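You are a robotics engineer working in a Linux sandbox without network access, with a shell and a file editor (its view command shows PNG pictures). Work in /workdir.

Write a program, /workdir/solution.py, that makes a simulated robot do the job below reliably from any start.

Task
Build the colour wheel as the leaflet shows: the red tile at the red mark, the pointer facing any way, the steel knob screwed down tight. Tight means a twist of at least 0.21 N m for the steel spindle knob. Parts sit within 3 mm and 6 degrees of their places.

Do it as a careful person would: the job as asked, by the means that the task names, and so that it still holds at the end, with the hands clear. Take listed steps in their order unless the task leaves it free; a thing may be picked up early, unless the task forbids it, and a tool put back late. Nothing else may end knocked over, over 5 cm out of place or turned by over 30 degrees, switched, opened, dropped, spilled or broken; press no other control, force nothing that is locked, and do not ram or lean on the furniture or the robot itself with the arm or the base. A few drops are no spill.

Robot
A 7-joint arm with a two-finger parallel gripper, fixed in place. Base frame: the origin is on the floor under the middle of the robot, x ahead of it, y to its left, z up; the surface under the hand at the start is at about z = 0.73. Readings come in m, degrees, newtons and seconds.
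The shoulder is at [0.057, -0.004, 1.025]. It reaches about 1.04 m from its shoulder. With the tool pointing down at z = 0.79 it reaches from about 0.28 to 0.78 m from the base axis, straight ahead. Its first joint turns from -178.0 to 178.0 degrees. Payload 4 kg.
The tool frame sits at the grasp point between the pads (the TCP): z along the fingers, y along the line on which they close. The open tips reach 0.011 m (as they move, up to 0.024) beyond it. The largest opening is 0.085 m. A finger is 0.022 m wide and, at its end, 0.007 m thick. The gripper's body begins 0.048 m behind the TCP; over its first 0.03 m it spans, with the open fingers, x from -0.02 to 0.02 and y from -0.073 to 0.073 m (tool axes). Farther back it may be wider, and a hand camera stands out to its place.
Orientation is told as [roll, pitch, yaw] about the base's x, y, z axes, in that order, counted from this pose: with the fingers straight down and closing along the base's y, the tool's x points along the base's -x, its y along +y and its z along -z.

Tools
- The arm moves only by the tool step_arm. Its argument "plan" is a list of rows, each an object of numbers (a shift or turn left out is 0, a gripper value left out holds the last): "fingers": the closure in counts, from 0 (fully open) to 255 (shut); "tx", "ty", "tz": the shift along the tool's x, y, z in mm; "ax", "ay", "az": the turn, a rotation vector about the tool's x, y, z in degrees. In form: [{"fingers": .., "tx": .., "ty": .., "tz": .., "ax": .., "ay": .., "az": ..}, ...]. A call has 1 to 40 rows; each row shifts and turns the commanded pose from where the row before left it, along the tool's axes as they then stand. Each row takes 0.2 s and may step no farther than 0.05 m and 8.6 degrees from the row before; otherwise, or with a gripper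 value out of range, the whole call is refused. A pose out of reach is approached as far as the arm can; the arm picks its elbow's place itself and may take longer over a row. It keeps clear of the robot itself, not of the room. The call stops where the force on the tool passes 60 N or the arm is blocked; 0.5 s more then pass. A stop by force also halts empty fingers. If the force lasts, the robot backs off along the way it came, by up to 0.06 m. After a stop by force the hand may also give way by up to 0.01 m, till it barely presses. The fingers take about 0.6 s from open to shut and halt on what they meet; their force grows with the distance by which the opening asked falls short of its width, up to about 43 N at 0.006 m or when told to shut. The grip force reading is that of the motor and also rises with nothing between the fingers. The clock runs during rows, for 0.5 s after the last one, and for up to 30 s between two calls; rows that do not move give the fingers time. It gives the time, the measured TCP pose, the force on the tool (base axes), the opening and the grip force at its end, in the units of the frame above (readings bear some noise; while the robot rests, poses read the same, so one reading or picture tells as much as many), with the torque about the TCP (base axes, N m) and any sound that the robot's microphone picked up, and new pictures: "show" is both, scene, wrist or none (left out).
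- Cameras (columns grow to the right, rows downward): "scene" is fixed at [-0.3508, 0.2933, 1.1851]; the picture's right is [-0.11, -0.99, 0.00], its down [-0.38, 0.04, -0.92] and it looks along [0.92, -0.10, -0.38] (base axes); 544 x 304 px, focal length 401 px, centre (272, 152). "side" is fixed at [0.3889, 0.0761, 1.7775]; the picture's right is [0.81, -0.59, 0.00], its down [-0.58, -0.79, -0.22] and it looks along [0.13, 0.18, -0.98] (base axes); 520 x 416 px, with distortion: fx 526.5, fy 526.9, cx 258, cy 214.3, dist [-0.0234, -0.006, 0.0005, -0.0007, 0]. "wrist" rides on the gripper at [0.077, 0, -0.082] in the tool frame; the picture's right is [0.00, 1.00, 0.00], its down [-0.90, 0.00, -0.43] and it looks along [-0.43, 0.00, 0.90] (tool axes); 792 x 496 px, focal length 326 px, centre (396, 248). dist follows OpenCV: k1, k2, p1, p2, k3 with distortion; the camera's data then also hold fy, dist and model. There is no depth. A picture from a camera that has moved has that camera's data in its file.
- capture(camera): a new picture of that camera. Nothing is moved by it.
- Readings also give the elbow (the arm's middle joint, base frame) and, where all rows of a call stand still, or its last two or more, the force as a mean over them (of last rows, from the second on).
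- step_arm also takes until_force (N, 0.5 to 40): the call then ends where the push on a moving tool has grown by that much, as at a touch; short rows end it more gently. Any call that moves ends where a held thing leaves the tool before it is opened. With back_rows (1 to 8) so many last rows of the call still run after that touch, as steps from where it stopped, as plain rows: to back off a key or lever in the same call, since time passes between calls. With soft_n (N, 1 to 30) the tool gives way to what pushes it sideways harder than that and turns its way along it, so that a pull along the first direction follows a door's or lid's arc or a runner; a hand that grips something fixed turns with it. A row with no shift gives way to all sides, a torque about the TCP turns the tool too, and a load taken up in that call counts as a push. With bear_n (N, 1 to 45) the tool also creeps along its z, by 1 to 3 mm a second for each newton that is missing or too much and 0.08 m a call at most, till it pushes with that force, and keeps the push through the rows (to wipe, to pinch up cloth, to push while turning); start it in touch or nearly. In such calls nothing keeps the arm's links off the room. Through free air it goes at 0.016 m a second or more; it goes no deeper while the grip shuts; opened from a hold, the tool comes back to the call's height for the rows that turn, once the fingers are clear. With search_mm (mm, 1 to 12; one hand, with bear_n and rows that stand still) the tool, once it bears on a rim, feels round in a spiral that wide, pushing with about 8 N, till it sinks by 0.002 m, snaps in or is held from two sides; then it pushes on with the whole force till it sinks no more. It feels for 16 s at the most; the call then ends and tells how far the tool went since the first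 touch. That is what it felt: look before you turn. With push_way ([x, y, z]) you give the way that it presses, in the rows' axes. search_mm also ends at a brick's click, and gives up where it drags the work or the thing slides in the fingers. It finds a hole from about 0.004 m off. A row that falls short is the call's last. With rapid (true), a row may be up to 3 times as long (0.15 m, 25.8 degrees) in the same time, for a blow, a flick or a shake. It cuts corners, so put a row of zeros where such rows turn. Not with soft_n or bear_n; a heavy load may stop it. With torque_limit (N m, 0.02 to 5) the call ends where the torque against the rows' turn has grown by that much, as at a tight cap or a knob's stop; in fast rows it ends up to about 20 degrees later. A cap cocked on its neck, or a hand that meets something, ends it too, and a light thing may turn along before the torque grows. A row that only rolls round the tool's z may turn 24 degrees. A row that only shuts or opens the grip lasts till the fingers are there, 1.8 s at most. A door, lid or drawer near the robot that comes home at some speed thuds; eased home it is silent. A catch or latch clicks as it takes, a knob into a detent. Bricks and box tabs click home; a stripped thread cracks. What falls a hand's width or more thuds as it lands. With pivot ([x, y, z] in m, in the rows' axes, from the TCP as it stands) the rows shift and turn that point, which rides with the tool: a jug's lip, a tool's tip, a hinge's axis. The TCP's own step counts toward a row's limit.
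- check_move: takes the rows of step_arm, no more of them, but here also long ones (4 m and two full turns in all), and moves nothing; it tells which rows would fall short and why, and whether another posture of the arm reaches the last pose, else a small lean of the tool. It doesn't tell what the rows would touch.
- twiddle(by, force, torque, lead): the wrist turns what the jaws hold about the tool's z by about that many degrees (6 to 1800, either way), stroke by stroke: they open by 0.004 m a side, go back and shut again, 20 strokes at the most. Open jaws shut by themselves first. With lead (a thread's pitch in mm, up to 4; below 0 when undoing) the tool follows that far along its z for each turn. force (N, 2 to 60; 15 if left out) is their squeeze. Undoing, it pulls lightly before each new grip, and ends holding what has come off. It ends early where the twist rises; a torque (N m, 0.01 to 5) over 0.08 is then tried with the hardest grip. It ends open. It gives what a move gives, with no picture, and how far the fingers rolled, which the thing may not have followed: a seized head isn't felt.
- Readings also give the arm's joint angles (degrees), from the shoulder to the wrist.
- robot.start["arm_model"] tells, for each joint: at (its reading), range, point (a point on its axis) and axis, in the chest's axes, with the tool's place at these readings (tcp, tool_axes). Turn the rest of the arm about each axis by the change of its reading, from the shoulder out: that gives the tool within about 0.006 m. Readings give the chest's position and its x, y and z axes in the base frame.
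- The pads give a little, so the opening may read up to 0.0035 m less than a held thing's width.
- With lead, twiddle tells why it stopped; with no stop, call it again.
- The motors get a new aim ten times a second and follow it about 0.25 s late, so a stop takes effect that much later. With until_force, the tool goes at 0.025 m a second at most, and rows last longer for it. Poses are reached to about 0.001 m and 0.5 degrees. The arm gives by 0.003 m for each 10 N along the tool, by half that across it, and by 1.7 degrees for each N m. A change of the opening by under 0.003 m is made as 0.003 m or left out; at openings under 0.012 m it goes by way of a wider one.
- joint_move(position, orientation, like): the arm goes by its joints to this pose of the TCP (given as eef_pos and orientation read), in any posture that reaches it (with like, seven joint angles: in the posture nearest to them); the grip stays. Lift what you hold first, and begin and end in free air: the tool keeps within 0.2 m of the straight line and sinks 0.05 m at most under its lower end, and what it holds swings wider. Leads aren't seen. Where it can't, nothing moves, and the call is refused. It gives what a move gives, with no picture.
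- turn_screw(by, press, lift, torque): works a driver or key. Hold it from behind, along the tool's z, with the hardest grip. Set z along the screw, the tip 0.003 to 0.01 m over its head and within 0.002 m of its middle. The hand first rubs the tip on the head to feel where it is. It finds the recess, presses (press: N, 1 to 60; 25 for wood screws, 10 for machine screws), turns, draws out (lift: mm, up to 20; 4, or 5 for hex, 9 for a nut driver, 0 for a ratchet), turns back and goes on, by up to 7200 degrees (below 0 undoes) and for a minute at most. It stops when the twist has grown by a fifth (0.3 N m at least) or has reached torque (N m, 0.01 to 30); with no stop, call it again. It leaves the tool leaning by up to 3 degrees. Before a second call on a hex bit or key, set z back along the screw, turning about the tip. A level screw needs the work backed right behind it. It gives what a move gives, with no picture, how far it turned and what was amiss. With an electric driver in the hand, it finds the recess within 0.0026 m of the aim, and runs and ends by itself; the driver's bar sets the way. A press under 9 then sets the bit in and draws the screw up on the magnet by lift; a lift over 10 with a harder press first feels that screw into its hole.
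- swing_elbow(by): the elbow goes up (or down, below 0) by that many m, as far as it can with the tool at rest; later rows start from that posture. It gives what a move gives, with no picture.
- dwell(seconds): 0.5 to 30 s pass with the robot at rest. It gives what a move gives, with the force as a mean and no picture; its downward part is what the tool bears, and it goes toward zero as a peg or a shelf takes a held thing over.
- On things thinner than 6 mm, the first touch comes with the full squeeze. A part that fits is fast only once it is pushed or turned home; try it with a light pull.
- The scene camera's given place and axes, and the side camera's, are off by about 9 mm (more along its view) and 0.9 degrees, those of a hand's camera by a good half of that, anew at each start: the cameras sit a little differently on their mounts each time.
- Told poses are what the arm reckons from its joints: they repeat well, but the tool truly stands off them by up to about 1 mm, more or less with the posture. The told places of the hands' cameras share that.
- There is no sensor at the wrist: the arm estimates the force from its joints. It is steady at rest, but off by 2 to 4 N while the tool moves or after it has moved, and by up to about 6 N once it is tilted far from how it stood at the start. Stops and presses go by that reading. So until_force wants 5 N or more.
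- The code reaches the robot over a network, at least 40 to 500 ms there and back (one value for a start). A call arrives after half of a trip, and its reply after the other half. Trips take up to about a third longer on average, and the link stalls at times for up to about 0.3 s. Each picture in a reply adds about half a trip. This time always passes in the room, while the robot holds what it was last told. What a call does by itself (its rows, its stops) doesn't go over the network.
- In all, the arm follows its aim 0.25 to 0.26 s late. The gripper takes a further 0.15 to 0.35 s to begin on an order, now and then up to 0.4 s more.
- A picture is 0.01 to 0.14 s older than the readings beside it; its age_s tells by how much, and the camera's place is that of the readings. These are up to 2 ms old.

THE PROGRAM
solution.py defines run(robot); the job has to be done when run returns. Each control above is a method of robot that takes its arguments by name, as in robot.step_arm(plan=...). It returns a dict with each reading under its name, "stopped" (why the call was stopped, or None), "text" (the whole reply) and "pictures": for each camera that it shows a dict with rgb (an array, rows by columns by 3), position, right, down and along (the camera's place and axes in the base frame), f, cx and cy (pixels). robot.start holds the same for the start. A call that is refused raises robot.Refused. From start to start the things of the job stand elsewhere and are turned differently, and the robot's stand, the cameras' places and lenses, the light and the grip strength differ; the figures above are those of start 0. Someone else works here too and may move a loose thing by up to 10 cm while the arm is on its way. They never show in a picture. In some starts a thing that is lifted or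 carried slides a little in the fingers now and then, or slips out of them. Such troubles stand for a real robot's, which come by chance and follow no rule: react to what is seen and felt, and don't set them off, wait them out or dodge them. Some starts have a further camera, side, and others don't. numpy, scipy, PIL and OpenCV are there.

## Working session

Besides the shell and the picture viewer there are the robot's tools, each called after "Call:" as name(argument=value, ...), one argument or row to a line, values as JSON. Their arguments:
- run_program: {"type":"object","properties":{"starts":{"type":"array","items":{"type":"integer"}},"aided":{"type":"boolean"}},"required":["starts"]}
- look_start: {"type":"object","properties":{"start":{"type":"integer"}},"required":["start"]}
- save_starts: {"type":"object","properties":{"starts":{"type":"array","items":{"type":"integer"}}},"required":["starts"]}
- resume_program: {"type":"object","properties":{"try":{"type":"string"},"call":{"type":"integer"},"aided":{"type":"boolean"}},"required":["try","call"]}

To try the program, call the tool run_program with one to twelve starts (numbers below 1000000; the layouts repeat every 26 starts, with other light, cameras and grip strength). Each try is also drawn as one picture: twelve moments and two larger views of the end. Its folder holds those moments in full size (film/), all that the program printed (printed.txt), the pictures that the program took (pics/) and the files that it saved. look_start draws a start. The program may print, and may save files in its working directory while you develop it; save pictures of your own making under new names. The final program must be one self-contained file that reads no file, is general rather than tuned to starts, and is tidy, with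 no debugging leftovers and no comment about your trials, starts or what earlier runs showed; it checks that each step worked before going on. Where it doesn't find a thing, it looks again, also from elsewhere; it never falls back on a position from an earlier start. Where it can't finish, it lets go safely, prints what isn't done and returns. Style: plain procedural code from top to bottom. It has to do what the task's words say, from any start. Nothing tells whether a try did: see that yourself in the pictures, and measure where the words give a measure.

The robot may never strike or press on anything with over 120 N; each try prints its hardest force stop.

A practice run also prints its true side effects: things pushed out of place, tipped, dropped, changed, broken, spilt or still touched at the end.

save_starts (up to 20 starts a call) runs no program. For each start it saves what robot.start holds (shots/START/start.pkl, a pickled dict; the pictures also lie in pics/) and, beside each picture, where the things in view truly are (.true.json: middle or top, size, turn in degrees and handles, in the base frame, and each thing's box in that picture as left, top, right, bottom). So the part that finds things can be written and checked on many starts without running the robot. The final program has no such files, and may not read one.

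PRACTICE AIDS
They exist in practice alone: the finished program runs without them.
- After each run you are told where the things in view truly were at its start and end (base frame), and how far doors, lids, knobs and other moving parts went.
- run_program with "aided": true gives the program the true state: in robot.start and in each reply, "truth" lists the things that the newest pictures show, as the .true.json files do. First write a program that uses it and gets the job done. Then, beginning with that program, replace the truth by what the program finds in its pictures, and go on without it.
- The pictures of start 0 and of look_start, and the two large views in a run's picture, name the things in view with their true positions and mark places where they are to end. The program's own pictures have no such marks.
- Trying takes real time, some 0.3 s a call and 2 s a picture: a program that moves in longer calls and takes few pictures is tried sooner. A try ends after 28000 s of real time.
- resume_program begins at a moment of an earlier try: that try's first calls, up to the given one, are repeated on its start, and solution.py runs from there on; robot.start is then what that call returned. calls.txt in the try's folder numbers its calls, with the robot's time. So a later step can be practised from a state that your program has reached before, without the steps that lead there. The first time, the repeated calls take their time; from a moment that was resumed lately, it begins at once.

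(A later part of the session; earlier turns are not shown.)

Call:
run_program(
  starts=[4016,5000,5001,5002,5003,5004,5005,5006,5007,5008,5009,5010],
)

```text
start 4016: the program ran to its end; ended at 1859 s after 499 calls; force stops 0; side effects: none; picture: runs/029_start4016/film.png
truly, at the start (base frame, m): red wheel tile middle [0.391, 0.598, 0.747], turned 125.0 degrees; orange wheel tile middle [0.753, 0.343, 0.747], turned -138.0 degrees; yellow wheel tile middle [0.392, 0.482, 0.747], turned -164.0 degrees; green wheel tile middle [0.615, 0.135, 0.747], turned 134.0 degrees; teal wheel tile middle [0.798, 0.276, 0.747], turned -24.0 degrees; blue wheel tile middle [0.303, 0.539, 0.745], turned 147.0 degrees; purple wheel tile middle [0.74, 0.179, 0.747], turned -90.0 degrees; pink wheel tile middle [0.527, 0.569, 0.747], turned -138.0 degrees; black tone disc middle [0.297, 0.402, 0.743], turned -153.0 degrees; grey tone disc middle [0.638, 0.229, 0.745], turned -112.0 degrees; white tone disc middle [0.431, 0.265, 0.742], turned 107.0 degrees; brass spacer middle [0.859, 0.325, 0.747], turned -118.0 degrees; wooden pointer middle [0.475, 0.292, 0.75], turned -45.0 degrees; steel spindle knob middle [0.531, 0.186, 0.747], turned -150.0 degrees; colour wheel board middle [0.566, 0.382, 0.738], turned -45.0 degrees; colour wheel base middle [0.587, 0.403, 0.786], turned -45.0 degrees
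truly, at the end (base frame, m): red wheel tile middle [0.635, 0.451, 0.763], turned -45.0 degrees; orange wheel tile middle [0.654, 0.403, 0.763], turned -90.0 degrees; yellow wheel tile middle [0.634, 0.355, 0.763], turned -135.0 degrees; green wheel tile middle [0.587, 0.335, 0.763], turned 180.0 degrees; teal wheel tile middle [0.539, 0.355, 0.763], turned 134.0 degrees; blue wheel tile middle [0.519, 0.403, 0.763], turned 90.0 degrees; purple wheel tile middle [0.539, 0.452, 0.763], turned 45.0 degrees; pink wheel tile middle [0.587, 0.471, 0.763], turned -1.0 degrees; black tone disc middle [0.586, 0.403, 0.761], turned 27.0 degrees; grey tone disc middle [0.587, 0.403, 0.773], turned 89.0 degrees; white tone disc middle [0.586, 0.403, 0.785], turned -106.0 degrees; brass spacer middle [0.586, 0.403, 0.799], turned 175.0 degrees; wooden pointer middle [0.586, 0.403, 0.811], turned -17.0 degrees; steel spindle knob middle [0.587, 0.403, 0.824], turned -175.0 degrees; colour wheel base middle [0.587, 0.403, 0.786], turned -45.0 degrees; colour wheel board middle [0.566, 0.382, 0.738], turned -45.0 degrees
The colour wheel is built and the knob is tight.

start 5000: the program ran to its end; ended at 1753 s after 472 calls; force stops 0; side effects: none; picture: runs/029_start5000/film.png
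truly, at the start (base frame, m): red wheel tile middle [0.417, 0.511, 0.747], turned -76.0 degrees; orange wheel tile middle [0.742, 0.261, 0.747], turned 162.0 degrees; yellow wheel tile middle [0.417, 0.389, 0.747], turned 47.0 degrees; green wheel tile middle [0.612, -0.036, 0.747], turned 171.0 degrees; teal wheel tile middle [0.85, 0.175, 0.745], turned -175.0 degrees; blue wheel tile middle [0.257, 0.405, 0.747], turned 36.0 degrees; purple wheel tile middle [0.728, 0.081, 0.747], turned -64.0 degrees; pink wheel tile middle [0.491, 0.463, 0.747], turned -138.0 degrees; black tone disc middle [0.357, 0.449, 0.745], turned -45.0 degrees; grey tone disc middle [0.412, 0.144, 0.743], turned 35.0 degrees; white tone disc middle [0.379, 0.325, 0.745], turned 19.0 degrees; brass spacer middle [0.679, 0.145, 0.747], turned -116.0 degrees; wooden pointer middle [0.44, 0.185, 0.75], turned -45.0 degrees; steel spindle knob middle [0.499, 0.052, 0.74], turned 171.0 degrees
truly, at the end (base frame, m): red wheel tile middle [0.6, 0.345, 0.763], turned -45.0 degrees; orange wheel tile middle [0.62, 0.297, 0.763], turned -90.0 degrees; yellow wheel tile middle [0.6, 0.249, 0.763], turned -135.0 degrees; green wheel tile middle [0.552, 0.229, 0.763], turned 180.0 degrees; teal wheel tile middle [0.504, 0.249, 0.763], turned 135.0 degrees; blue wheel tile middle [0.484, 0.297, 0.763], turned 90.0 degrees; purple wheel tile middle [0.504, 0.345, 0.763], turned 45.0 degrees; pink wheel tile middle [0.551, 0.365, 0.763], turned 0.0 degrees; black tone disc middle [0.551, 0.298, 0.761], turned 172.0 degrees; grey tone disc middle [0.552, 0.297, 0.773], turned -85.0 degrees; white tone disc middle [0.551, 0.297, 0.785], turned -103.0 degrees; brass spacer middle [0.552, 0.297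, 0.799], turned 150.0 degrees; wooden pointer middle [0.551, 0.296, 0.811], turned 134.0 degrees; steel spindle knob middle [0.552, 0.297, 0.824], turned 152.0 degrees; colour wheel base middle [0.552, 0.297, 0.786], turned -45.0 degrees; colour wheel board middle [0.53, 0.276, 0.738], turned -45.0 degrees
The colour wheel is built and the knob is tight.

start 5001: the program ran to its end; ended at 1842 s after 470 calls; force stops 0; side effects: none; picture: runs/029_start5001/film.png
truly, at the start (base frame, m): red wheel tile middle [0.476, 0.521, 0.747], turned 47.0 degrees; orange wheel tile middle [0.742, 0.19, 0.747], turned -51.0 degrees; yellow wheel tile middle [0.452, 0.354, 0.747], turned 47.0 degrees; green wheel tile middle [0.622, -0.039, 0.747], turned -175.0 degrees; teal wheel tile middle [0.85, 0.14, 0.747], turned -164.0 degrees; blue wheel tile middle [0.282, 0.33, 0.747], turned -122.0 degrees; purple wheel tile middle [0.689, 0.029, 0.747], turned -142.0 degrees; pink wheel tile middle [0.538, 0.485, 0.747], turned 57.0 degrees; black tone disc middle [0.34, 0.431, 0.744], turned 149.0 degrees; grey tone disc middle [0.65, 0.125, 0.745], turned 119.0 degrees; white tone disc middle [0.376, 0.217, 0.745], turned 107.0 degrees; brass spacer middle [0.786, 0.239, 0.747], turned -110.0 degrees; wooden pointer middle [0.475, 0.15, 0.75], turned -45.0 degrees; steel spindle knob middle [0.55, 0.05, 0.747], turned 9.0 degrees; colour wheel board middle [0.566, 0.241, 0.738], turned -45.0 degrees; colour wheel base middle [0.587, 0.262, 0.786], turned -45.0 degrees
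truly, at the end (base frame, m): red wheel tile middle [0.635, 0.309, 0.763], turned -45.0 degrees; orange wheel tile middle [0.655, 0.262, 0.763], turned -90.0 degrees; yellow wheel tile middle [0.635, 0.214, 0.763], turned -135.0 degrees; green wheel tile middle [0.587, 0.194, 0.763], turned -180.0 degrees; teal wheel tile middle [0.539, 0.213, 0.763], turned 135.0 degrees; blue wheel tile middle [0.519, 0.261, 0.763], turned 90.0 degrees; purple wheel tile middle [0.539, 0.31, 0.763], turned 46.0 degrees; pink wheel tile middle [0.587, 0.33, 0.763], turned 0.0 degrees; black tone disc middle [0.587, 0.261, 0.761], turned -26.0 degrees; grey tone disc middle [0.587, 0.262, 0.773], turned -64.0 degrees; white tone disc middle [0.587, 0.261, 0.785], turned -96.0 degrees; brass spacer middle [0.587, 0.261, 0.799], turned -117.0 degrees; wooden pointer middle [0.586, 0.262, 0.811], turned 44.0 degrees; steel spindle knob middle [0.587, 0.262, 0.824], turned 31.0 degrees; colour wheel base middle [0.587, 0.262, 0.786], turned -45.0 degrees; colour wheel board middle [0.566, 0.241, 0.738], turned -45.0 degrees
The colour wheel is built and the knob is tight.

start 5002: the program ran to its end; ended at 1712 s after 489 calls; force stops 0; side effects: none; picture: runs/029_start5002/film.png
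truly, at the start (base frame, m): red wheel tile middle [0.488, 0.558, 0.747], turned 31.0 degrees; orange wheel tile middle [0.725, 0.244, 0.747], turned 153.0 degrees; yellow wheel tile middle [0.418, 0.381, 0.747], turned 34.0 degrees; green wheel tile middle [0.665, 0.064, 0.747], turned -131.0 degrees; teal wheel tile middle [0.874, 0.221, 0.747], turned -15.0 degrees; blue wheel tile middle [0.312, 0.43, 0.747], turned 47.0 degrees; purple wheel tile middle [0.781, 0.102, 0.745], turned -58.0 degrees; pink wheel tile middle [0.527, 0.499, 0.747], turned -138.0 degrees; black tone disc middle [0.392, 0.485, 0.745], turned -45.0 degrees; grey tone disc middle [0.649, 0.173, 0.745], turned -9.0 degrees; white tone disc middle [0.352, 0.334, 0.745], turned -41.0 degrees; brass spacer middle [0.813, 0.297, 0.747], turned -2.0 degrees; wooden pointer middle [0.475, 0.221, 0.75], turned -45.0 degrees; steel spindle knob middle [0.566, 0.163, 0.747], turned 48.0 degrees
truly, at the end (base frame, m): red wheel tile middle [0.635, 0.381, 0.763], turned -45.0 degrees; orange wheel tile middle [0.655, 0.332, 0.763], turned -90.0 degrees; yellow wheel tile middle [0.635, 0.285, 0.763], turned -135.0 degrees; green wheel tile middle [0.587, 0.265, 0.763], turned 180.0 degrees; teal wheel tile middle [0.539, 0.284, 0.763], turned 135.0 degrees; blue wheel tile middle [0.519, 0.333, 0.763], turned 90.0 degrees; purple wheel tile middle [0.539, 0.381, 0.763], turned 45.0 degrees; pink wheel tile middle [0.587, 0.401, 0.763], turned 0.0 degrees; black tone disc middle [0.587, 0.333, 0.761], turned 148.0 degrees; grey tone disc middle [0.587, 0.333, 0.773], turned 143.0 degrees; white tone disc middle [0.587, 0.332, 0.785], turned 96.0 degrees; brass spacer middle [0.587, 0.332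, 0.799], turned 56.0 degrees; wooden pointer middle [0.587, 0.332, 0.811], turned 104.0 degrees; steel spindle knob middle [0.587, 0.333, 0.824], turned 33.0 degrees; colour wheel base middle [0.587, 0.333, 0.786], turned -45.0 degrees; colour wheel board middle [0.566, 0.311, 0.738], turned -45.0 degrees
The colour wheel is built and the knob is tight.

start 5003: the program ran to its end; ended at 1968 s after 503 calls; force stops 0; side effects: none; picture: runs/029_start5003/film.png
truly, at the start (base frame, m): red wheel tile middle [0.373, 0.612, 0.747], turned -52.0 degrees; orange wheel tile middle [0.684, 0.332, 0.747], turned -49.0 degrees; yellow wheel tile middle [0.29, 0.44, 0.747], turned -123.0 degrees; green wheel tile middle [0.586, 0.093, 0.747], turned -12.0 degrees; teal wheel tile middle [0.773, 0.242, 0.746], turned 35.0 degrees; blue wheel tile middle [0.16, 0.426, 0.747], turned 32.0 degrees; purple wheel tile middle [0.633, 0.173, 0.747], turned 49.0 degrees; pink wheel tile middle [0.421, 0.534, 0.747], turned -138.0 degrees; black tone disc middle [0.204, 0.513, 0.743], turned 40.0 degrees; grey tone disc middle [0.554, 0.199, 0.745], turned -123.0 degrees; white tone disc middle [0.286, 0.524, 0.745], turned -66.0 degrees; brass spacer middle [0.236, 0.307, 0.738], turned 136.0 degrees; wooden pointer middle [0.369, 0.256, 0.75], turned -45.0 degrees; steel spindle knob middle [0.434, 0.175, 0.747], turned 14.0 degrees; colour wheel board middle [0.46, 0.346, 0.738], turned -45.0 degrees; colour wheel base middle [0.481, 0.368, 0.786], turned -45.0 degrees
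truly, at the end (base frame, m): red wheel tile middle [0.529, 0.416, 0.763], turned -45.0 degrees; orange wheel tile middle [0.549, 0.368, 0.763], turned -90.0 degrees; yellow wheel tile middle [0.529, 0.32, 0.763], turned -135.0 degrees; green wheel tile middle [0.48, 0.3, 0.763], turned 180.0 degrees; teal wheel tile middle [0.433, 0.32, 0.763], turned 135.0 degrees; blue wheel tile middle [0.412, 0.368, 0.763], turned 90.0 degrees; purple wheel tile middle [0.433, 0.416, 0.763], turned 45.0 degrees; pink wheel tile middle [0.481, 0.436, 0.763], turned -1.0 degrees; black tone disc middle [0.48, 0.368, 0.761], turned -109.0 degrees; grey tone disc middle [0.48, 0.367, 0.773], turned 107.0 degrees; white tone disc middle [0.481, 0.368, 0.785], turned 159.0 degrees; brass spacer middle [0.481, 0.368, 0.799], turned -92.0 degrees; wooden pointer middle [0.481, 0.368, 0.811], turned 134.0 degrees; steel spindle knob middle [0.481, 0.368, 0.824], turned -25.0 degrees; colour wheel base middle [0.481, 0.368, 0.786], turned -45.0 degrees; colour wheel board middle [0.46, 0.346, 0.738], turned -45.0 degrees
The colour wheel is built and the knob is tight.

start 5004: the program ran to its end; ended at 1904 s after 535 calls; force stops 0; side effects: none; picture: runs/029_start5004/film.png
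truly, at the start (base frame, m): red wheel tile middle [0.391, 0.598, 0.747], turned 125.0 degrees; orange wheel tile middle [0.753, 0.343, 0.747], turned -138.0 degrees; yellow wheel tile middle [0.392, 0.482, 0.747], turned -164.0 degrees; green wheel tile middle [0.615, 0.135, 0.747], turned 134.0 degrees; teal wheel tile middle [0.798, 0.276, 0.747], turned -24.0 degrees; blue wheel tile middle [0.303, 0.539, 0.745], turned 147.0 degrees; purple wheel tile middle [0.74, 0.179, 0.747], turned -90.0 degrees; pink wheel tile middle [0.527, 0.569, 0.747], turned -138.0 degrees; black tone disc middle [0.297, 0.402, 0.743], turned -153.0 degrees; grey tone disc middle [0.638, 0.229, 0.745], turned -112.0 degrees; white tone disc middle [0.431, 0.265, 0.742], turned 107.0 degrees; brass spacer middle [0.859, 0.325, 0.747], turned -118.0 degrees; wooden pointer middle [0.475, 0.292, 0.75], turned -45.0 degrees; steel spindle knob middle [0.531, 0.186, 0.747], turned -150.0 degrees
truly, at the end (base frame, m): red wheel tile middle [0.635, 0.451, 0.763], turned -45.0 degrees; orange wheel tile middle [0.655, 0.404, 0.763], turned -90.0 degrees; yellow wheel tile middle [0.635, 0.355, 0.763], turned -135.0 degrees; green wheel tile middle [0.586, 0.335, 0.763], turned -180.0 degrees; teal wheel tile middle [0.539, 0.355, 0.763], turned 135.0 degrees; blue wheel tile middle [0.519, 0.403, 0.763], turned 90.0 degrees; purple wheel tile middle [0.539, 0.451, 0.763], turned 45.0 degrees; pink wheel tile middle [0.587, 0.471, 0.763], turned 0.0 degrees; black tone disc middle [0.587, 0.403, 0.761], turned 53.0 degrees; grey tone disc middle [0.587, 0.403, 0.773], turned 95.0 degrees; white tone disc middle [0.587, 0.403, 0.785], turned -19.0 degrees; brass spacer middle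 [0.587, 0.404, 0.799], turned 131.0 degrees; wooden pointer middle [0.587, 0.403, 0.811], turned 14.0 degrees; steel spindle knob middle [0.587, 0.403, 0.824], turned -150.0 degrees; colour wheel base middle [0.587, 0.403, 0.786], turned -45.0 degrees; colour wheel board middle [0.566, 0.382, 0.738], turned -45.0 degrees
The red part has slipped out of the fingers.
The blue part has slipped out of the fingers.
The blue part has slipped out of the fingers.
The colour wheel is built and the knob is tight.

start 5005: the program ran to its end; ended at 1983 s after 508 calls; force stops 0; side effects: none; picture: runs/029_start5005/film.png
truly, at the start (base frame, m): red wheel tile middle [0.38, 0.53, 0.747], turned 10.0 degrees; orange wheel tile middle [0.631, 0.21, 0.747], turned 16.0 degrees; yellow wheel tile middle [0.346, 0.389, 0.747], turned 47.0 degrees; green wheel tile middle [0.523, -0.024, 0.747], turned -99.0 degrees; teal wheel tile middle [0.737, 0.162, 0.747], turned 33.0 degrees; blue wheel tile middle [0.159, 0.346, 0.747], turned -127.0 degrees; purple wheel tile middle [0.596, 0.032, 0.747], turned 103.0 degrees; pink wheel tile middle [0.457, 0.492, 0.747], turned -119.0 degrees; black tone disc middle [0.235, 0.405, 0.745], turned -68.0 degrees; grey tone disc middle [0.498, 0.069, 0.745], turned 15.0 degrees; white tone disc middle [0.293, 0.325, 0.745], turned 148.0 degrees; brass spacer middle [0.456, 0.011, 0.738], turned 133.0 degrees; wooden pointer middle [0.369, 0.185, 0.75], turned -45.0 degrees; steel spindle knob middle [0.449, 0.103, 0.747], turned -45.0 degrees; colour wheel base middle [0.481, 0.297, 0.786], turned -45.0 degrees; colour wheel board middle [0.46, 0.276, 0.738], turned -45.0 degrees
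truly, at the end (base frame, m): red wheel tile middle [0.529, 0.346, 0.763], turned -45.0 degrees; orange wheel tile middle [0.548, 0.297, 0.763], turned -90.0 degrees; yellow wheel tile middle [0.529, 0.249, 0.763], turned -135.0 degrees; green wheel tile middle [0.481, 0.23, 0.763], turned 180.0 degrees; teal wheel tile middle [0.432, 0.25, 0.763], turned 135.0 degrees; blue wheel tile middle [0.412, 0.297, 0.763], turned 90.0 degrees; purple wheel tile middle [0.433, 0.346, 0.763], turned 45.0 degrees; pink wheel tile middle [0.481, 0.365, 0.763], turned 0.0 degrees; black tone disc middle [0.481, 0.297, 0.761], turned 114.0 degrees; grey tone disc middle [0.481, 0.298, 0.773], turned 159.0 degrees; white tone disc middle [0.481, 0.297, 0.785], turned -69.0 degrees; brass spacer middle [0.481, 0.297, 0.799], turned 3.0 degrees; wooden pointer middle [0.481, 0.298, 0.811], turned 45.0 degrees; steel spindle knob middle [0.481, 0.297, 0.824], turned -26.0 degrees; colour wheel base middle [0.481, 0.297, 0.786], turned -45.0 degrees; colour wheel board middle [0.459, 0.276, 0.738], turned -45.0 degrees
The colour wheel is built and the knob is tight.

start 5006: the program ran to its end; ended at 1834 s after 480 calls; force stops 0; side effects: none; picture: runs/029_start5006/film.png
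truly, at the start (base frame, m): red wheel tile middle [0.494, 0.469, 0.747], turned 8.0 degrees; orange wheel tile middle [0.79, 0.153, 0.747], turned 62.0 degrees; yellow wheel tile middle [0.488, 0.318, 0.747], turned 47.0 degrees; green wheel tile middle [0.694, -0.103, 0.747], turned 23.0 degrees; teal wheel tile middle [0.911, 0.13, 0.747], turned 124.0 degrees; blue wheel tile middle [0.3, 0.311, 0.747], turned -11.0 degrees; purple wheel tile middle [0.783, 0.002, 0.747], turned -34.0 degrees; pink wheel tile middle [0.565, 0.425, 0.747], turned -135.0 degrees; black tone disc middle [0.421, 0.36, 0.745], turned 126.0 degrees; grey tone disc middle [0.744, 0.088, 0.745], turned 134.0 degrees; white tone disc middle [0.421, 0.202, 0.745], turned -98.0 degrees; brass spacer middle [0.578, -0.04, 0.738], turned 132.0 degrees; wooden pointer middle [0.51, 0.115, 0.75], turned -45.0 degrees; steel spindle knob middle [0.59, 0.032, 0.747], turned -45.0 degrees
truly, at the end (base frame, m): red wheel tile middle [0.67, 0.274, 0.763], turned -45.0 degrees; orange wheel tile middle [0.69, 0.227, 0.763], turned -90.0 degrees; yellow wheel tile middle [0.67, 0.179, 0.763], turned -135.0 degrees; green wheel tile middle [0.622, 0.159, 0.763], turned -180.0 degrees; teal wheel tile middle [0.574, 0.178, 0.763], turned 135.0 degrees; blue wheel tile middle [0.555, 0.227, 0.763], turned 90.0 degrees; purple wheel tile middle [0.574, 0.275, 0.763], turned 45.0 degrees; pink wheel tile middle [0.622, 0.295, 0.763], turned 0.0 degrees; black tone disc middle [0.622, 0.226, 0.761], turned -83.0 degrees; grey tone disc middle [0.622, 0.227, 0.773], turned -82.0 degrees; white tone disc middle [0.622, 0.227, 0.785], turned 50.0 degrees; brass spacer middle [0.622, 0.227, 0.799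], turned 57.0 degrees; wooden pointer middle [0.622, 0.226, 0.811], turned 104.0 degrees; steel spindle knob middle [0.622, 0.226, 0.824], turned -91.0 degrees; colour wheel base middle [0.622, 0.226, 0.786], turned -45.0 degrees; colour wheel board middle [0.601, 0.205, 0.738], turned -45.0 degrees
The colour wheel is built and the knob is tight.

start 5007: the program ran to its end; ended at 1909 s after 500 calls; force stops 0; side effects: none; picture: runs/029_start5007/film.png
truly, at the start (base frame, m): red wheel tile middle [0.431, 0.523, 0.747], turned 49.0 degrees; orange wheel tile middle [0.741, 0.263, 0.747], turned 85.0 degrees; yellow wheel tile middle [0.388, 0.363, 0.747], turned -19.0 degrees; green wheel tile middle [0.641, -0.012, 0.747], turned -108.0 degrees; teal wheel tile middle [0.854, 0.173, 0.744], turned 81.0 degrees; blue wheel tile middle [0.295, 0.292, 0.747], turned 96.0 degrees; purple wheel tile middle [0.716, 0.111, 0.747], turned -154.0 degrees; pink wheel tile middle [0.476, 0.436, 0.747], turned 127.0 degrees; black tone disc middle [0.341, 0.477, 0.745], turned -162.0 degrees; grey tone disc middle [0.631, 0.162, 0.745], turned 56.0 degrees; white tone disc middle [0.375, 0.182, 0.742], turned -96.0 degrees; brass spacer middle [0.545, 0.043, 0.747], turned -4.0 degrees; wooden pointer middle [0.44, 0.185, 0.75], turned -45.0 degrees; steel spindle knob middle [0.507, 0.106, 0.747], turned 151.0 degrees
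truly, at the end (base frame, m): red wheel tile middle [0.6, 0.345, 0.763], turned -45.0 degrees; orange wheel tile middle [0.62, 0.297, 0.763], turned -90.0 degrees; yellow wheel tile middle [0.6, 0.249, 0.763], turned -135.0 degrees; green wheel tile middle [0.551, 0.229, 0.763], turned 180.0 degrees; teal wheel tile middle [0.503, 0.249, 0.763], turned 133.0 degrees; blue wheel tile middle [0.484, 0.298, 0.763], turned 90.0 degrees; purple wheel tile middle [0.504, 0.345, 0.763], turned 45.0 degrees; pink wheel tile middle [0.551, 0.365, 0.763], turned 0.0 degrees; black tone disc middle [0.551, 0.297, 0.761], turned 40.0 degrees; grey tone disc middle [0.552, 0.297, 0.773], turned -98.0 degrees; white tone disc middle [0.551, 0.297, 0.785], turned 129.0 degrees; brass spacer middle [0.551, 0.297, 0.799], turned -128.0 degrees; wooden pointer middle [0.552, 0.297, 0.811], turned 104.0 degrees; steel spindle knob middle [0.551, 0.297, 0.824], turned 122.0 degrees; colour wheel base middle [0.551, 0.297, 0.786], turned -45.0 degrees; colour wheel board middle [0.53, 0.276, 0.738], turned -45.0 degrees
The colour wheel is built and the knob is tight.

start 5008: the program ran to its end; ended at 1667 s after 481 calls; force stops 0; side effects: none; picture: runs/029_start5008/film.png
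truly, at the start (base frame, m): red wheel tile middle [0.488, 0.453, 0.747], turned 177.0 degrees; orange wheel tile middle [0.788, 0.166, 0.747], turned -138.0 degrees; yellow wheel tile middle [0.491, 0.289, 0.747], turned -136.0 degrees; green wheel tile middle [0.689, -0.074, 0.747], turned 136.0 degrees; teal wheel tile middle [0.919, 0.115, 0.747], turned 150.0 degrees; blue wheel tile middle [0.313, 0.305, 0.747], turned -119.0 degrees; purple wheel tile middle [0.769, -0.031, 0.747], turned 148.0 degrees; pink wheel tile middle [0.562, 0.393, 0.747], turned -138.0 degrees; black tone disc middle [0.382, 0.405, 0.743], turned -71.0 degrees; grey tone disc middle [0.793, 0.071, 0.745], turned 72.0 degrees; white tone disc middle [0.404, 0.302, 0.745], turned -52.0 degrees; brass spacer middle [0.421, 0.121, 0.738], turned -46.0 degrees; wooden pointer middle [0.51, 0.115, 0.75], turned -45.0 degrees; steel spindle knob middle [0.599, 0.059, 0.747], turned -180.0 degrees; colour wheel base middle [0.622, 0.227, 0.786], turned -45.0 degrees; colour wheel board middle [0.601, 0.205, 0.738], turned -45.0 degrees
truly, at the end (base frame, m): red wheel tile middle [0.671, 0.274, 0.763], turned -45.0 degrees; orange wheel tile middle [0.69, 0.226, 0.763], turned -90.0 degrees; yellow wheel tile middle [0.671, 0.178, 0.763], turned -135.0 degrees; green wheel tile middle [0.623, 0.158, 0.763], turned -180.0 degrees; teal wheel tile middle [0.574, 0.178, 0.763], turned 135.0 degrees; blue wheel tile middle [0.555, 0.226, 0.763], turned 90.0 degrees; purple wheel tile middle [0.575, 0.275, 0.763], turned 45.0 degrees; pink wheel tile middle [0.623, 0.295, 0.763], turned 0.0 degrees; black tone disc middle [0.623, 0.226, 0.761], turned 18.0 degrees; grey tone disc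 middle [0.623, 0.227, 0.773], turned -170.0 degrees; white tone disc middle [0.623, 0.226, 0.785], turned 55.0 degrees; brass spacer middle [0.622, 0.226, 0.799], turned -148.0 degrees; wooden pointer middle [0.622, 0.227, 0.811], turned -45.0 degrees; steel spindle knob middle [0.622, 0.226, 0.824], turned -151.0 degrees; colour wheel base middle [0.622, 0.226, 0.786], turned -45.0 degrees; colour wheel board middle [0.601, 0.205, 0.738], turned -45.0 degrees
The colour wheel is built and the knob is tight.

start 5009: the program ran to its end; ended at 1837 s after 488 calls; force stops 0; side effects: none; picture: runs/029_start5009/film.png
truly, at the start (base frame, m): red wheel tile middle [0.396, 0.629, 0.747], turned 49.0 degrees; orange wheel tile middle [0.682, 0.343, 0.747], turned -138.0 degrees; yellow wheel tile middle [0.382, 0.495, 0.747], turned 47.0 degrees; green wheel tile middle [0.592, 0.078, 0.747], turned -140.0 degrees; teal wheel tile middle [0.784, 0.32, 0.747], turned -174.0 degrees; blue wheel tile middle [0.202, 0.473, 0.747], turned -138.0 degrees; purple wheel tile middle [0.693, 0.199, 0.747], turned 92.0 degrees; pink wheel tile middle [0.456, 0.569, 0.747], turned -138.0 degrees; black tone disc middle [0.286, 0.355, 0.745], turned -133.0 degrees; grey tone disc middle [0.607, 0.287, 0.745], turned 12.0 degrees; white tone disc middle [0.225, 0.401, 0.742], turned -96.0 degrees; brass spacer middle [0.544, 0.099, 0.747], turned -33.0 degrees; wooden pointer middle [0.404, 0.291, 0.75], turned -45.0 degrees; steel spindle knob middle [0.487, 0.177, 0.747], turned -93.0 degrees
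truly, at the end (base frame, m): red wheel tile middle [0.564, 0.451, 0.763], turned -45.0 degrees; orange wheel tile middle [0.585, 0.403, 0.763], turned -90.0 degrees; yellow wheel tile middle [0.564, 0.355, 0.763], turned -135.0 degrees; green wheel tile middle [0.516, 0.335, 0.763], turned 180.0 degrees; teal wheel tile middle [0.468, 0.355, 0.763], turned 135.0 degrees; blue wheel tile middle [0.449, 0.403, 0.763], turned 90.0 degrees; purple wheel tile middle [0.469, 0.451, 0.763], turned 45.0 degrees; pink wheel tile middle [0.516, 0.472, 0.763], turned 0.0 degrees; black tone disc middle [0.517, 0.403, 0.761], turned 102.0 degrees; grey tone disc middle [0.516, 0.403, 0.773], turned -59.0 degrees; white tone disc middle [0.516, 0.403, 0.785], turned 8.0 degrees; brass spacer middle [0.516, 0.404, 0.799], turned 87.0 degrees; wooden pointer middle [0.515, 0.403, 0.811], turned 74.0 degrees; steel spindle knob middle [0.516, 0.403, 0.824], turned 0.0 degrees; colour wheel base middle [0.516, 0.403, 0.786], turned -45.0 degrees; colour wheel board middle [0.495, 0.382, 0.738], turned -45.0 degrees
The colour wheel is built and the knob is tight.

start 5010: the program ran to its end; ended at 1989 s after 475 calls; force stops 0; side effects: none; picture: runs/029_start5010/film.png
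truly, at the start (base frame, m): red wheel tile middle [0.427, 0.437, 0.747], turned -136.0 degrees; orange wheel tile middle [0.718, 0.166, 0.747], turned -138.0 degrees; yellow wheel tile middle [0.417, 0.318, 0.747], turned 47.0 degrees; green wheel tile middle [0.646, -0.096, 0.746], turned 86.0 degrees; teal wheel tile middle [0.778, 0.106, 0.747], turned 42.0 degrees; blue wheel tile middle [0.251, 0.236, 0.745], turned -47.0 degrees; purple wheel tile middle [0.704, 0.032, 0.747], turned 49.0 degrees; pink wheel tile middle [0.491, 0.392, 0.747], turned -138.0 degrees; black tone disc middle [0.34, 0.395, 0.745], turned 24.0 degrees; grey tone disc middle [0.585, 0.023, 0.745], turned 149.0 degrees; white tone disc middle [0.312, 0.175, 0.743], turned -166.0 degrees; brass spacer middle [0.461, 0.021, 0.738], turned 147.0 degrees; wooden pointer middle [0.44, 0.115, 0.75], turned -45.0 degrees; steel spindle knob middle [0.525, 0.001, 0.747], turned 61.0 degrees; colour wheel base middle [0.552, 0.226, 0.786], turned -45.0 degrees; colour wheel board middle [0.53, 0.205, 0.738], turned -45.0 degrees
truly, at the end (base frame, m): red wheel tile middle [0.6, 0.275, 0.763], turned -45.0 degrees; orange wheel tile middle [0.62, 0.226, 0.763], turned -90.0 degrees; yellow wheel tile middle [0.6, 0.178, 0.763], turned -135.0 degrees; green wheel tile middle [0.552, 0.158, 0.763], turned -180.0 degrees; teal wheel tile middle [0.504, 0.178, 0.763], turned 135.0 degrees; blue wheel tile middle [0.484, 0.226, 0.763], turned 90.0 degrees; purple wheel tile middle [0.504, 0.274, 0.763], turned 45.0 degrees; pink wheel tile middle [0.552, 0.294, 0.763], turned 0.0 degrees; black tone disc middle [0.552, 0.226, 0.761], turned -94.0 degrees; grey tone disc middle [0.551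, 0.227, 0.773], turned 57.0 degrees; white tone disc middle [0.552, 0.227, 0.785], turned 159.0 degrees; brass spacer middle [0.552, 0.227, 0.799], turned 83.0 degrees; wooden pointer middle [0.552, 0.226, 0.811], turned -106.0 degrees; steel spindle knob middle [0.552, 0.226, 0.824], turned 31.0 degrees; colour wheel base middle [0.552, 0.226, 0.786], turned -45.0 degrees; colour wheel board middle [0.53, 0.205, 0.738], turned -45.0 degrees
The colour wheel is built and the knob is tight.
```

View /workdir/runs/029_start5004/film.png

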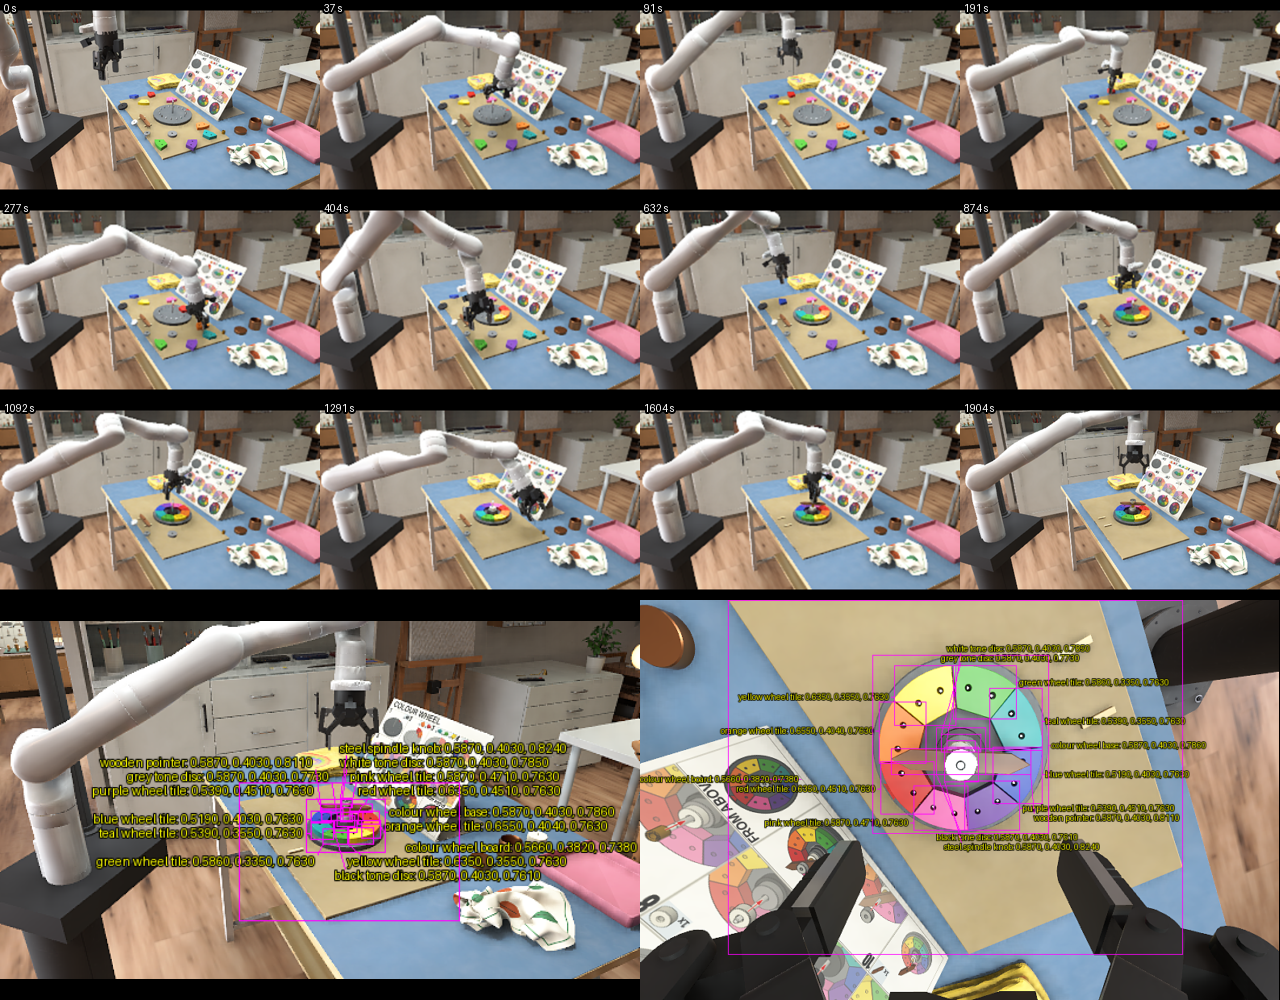

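```bash
cd /workdir && cmp solution.py final_v6.py && echo same; grep -n -i -E "trial|start [0-9]|earlier run|debug|DEV|truth|open\(|pickle|TODO" solution.py; grep -n "print(" solution.py; grep -n "#" solution.py | grep -v -- "-----"
```

```text
same
697:        print('The', job['held'], 'part has slipped out of the fingers.')
1458:        print('The base of the colour wheel was not found.')
1475:        print('The robot refused a move:', refusal)
1480:    print('Not done: ' + ', '.join(left) + '.' if left else 'The colour wheel is built and the knob is tight.')
14:# The leaflet's order. Seen from above, the tiles follow clockwise from the red mark.
18:# Red, green and blue of each surface in even light, where the board's tan is the reference.
26:# How much the light on a surface varies (as a logarithm), and how much glare it tends to show.
186:# Boxes (low corner, high corner) in the tool frame: body, camera, bracket and plug.
```

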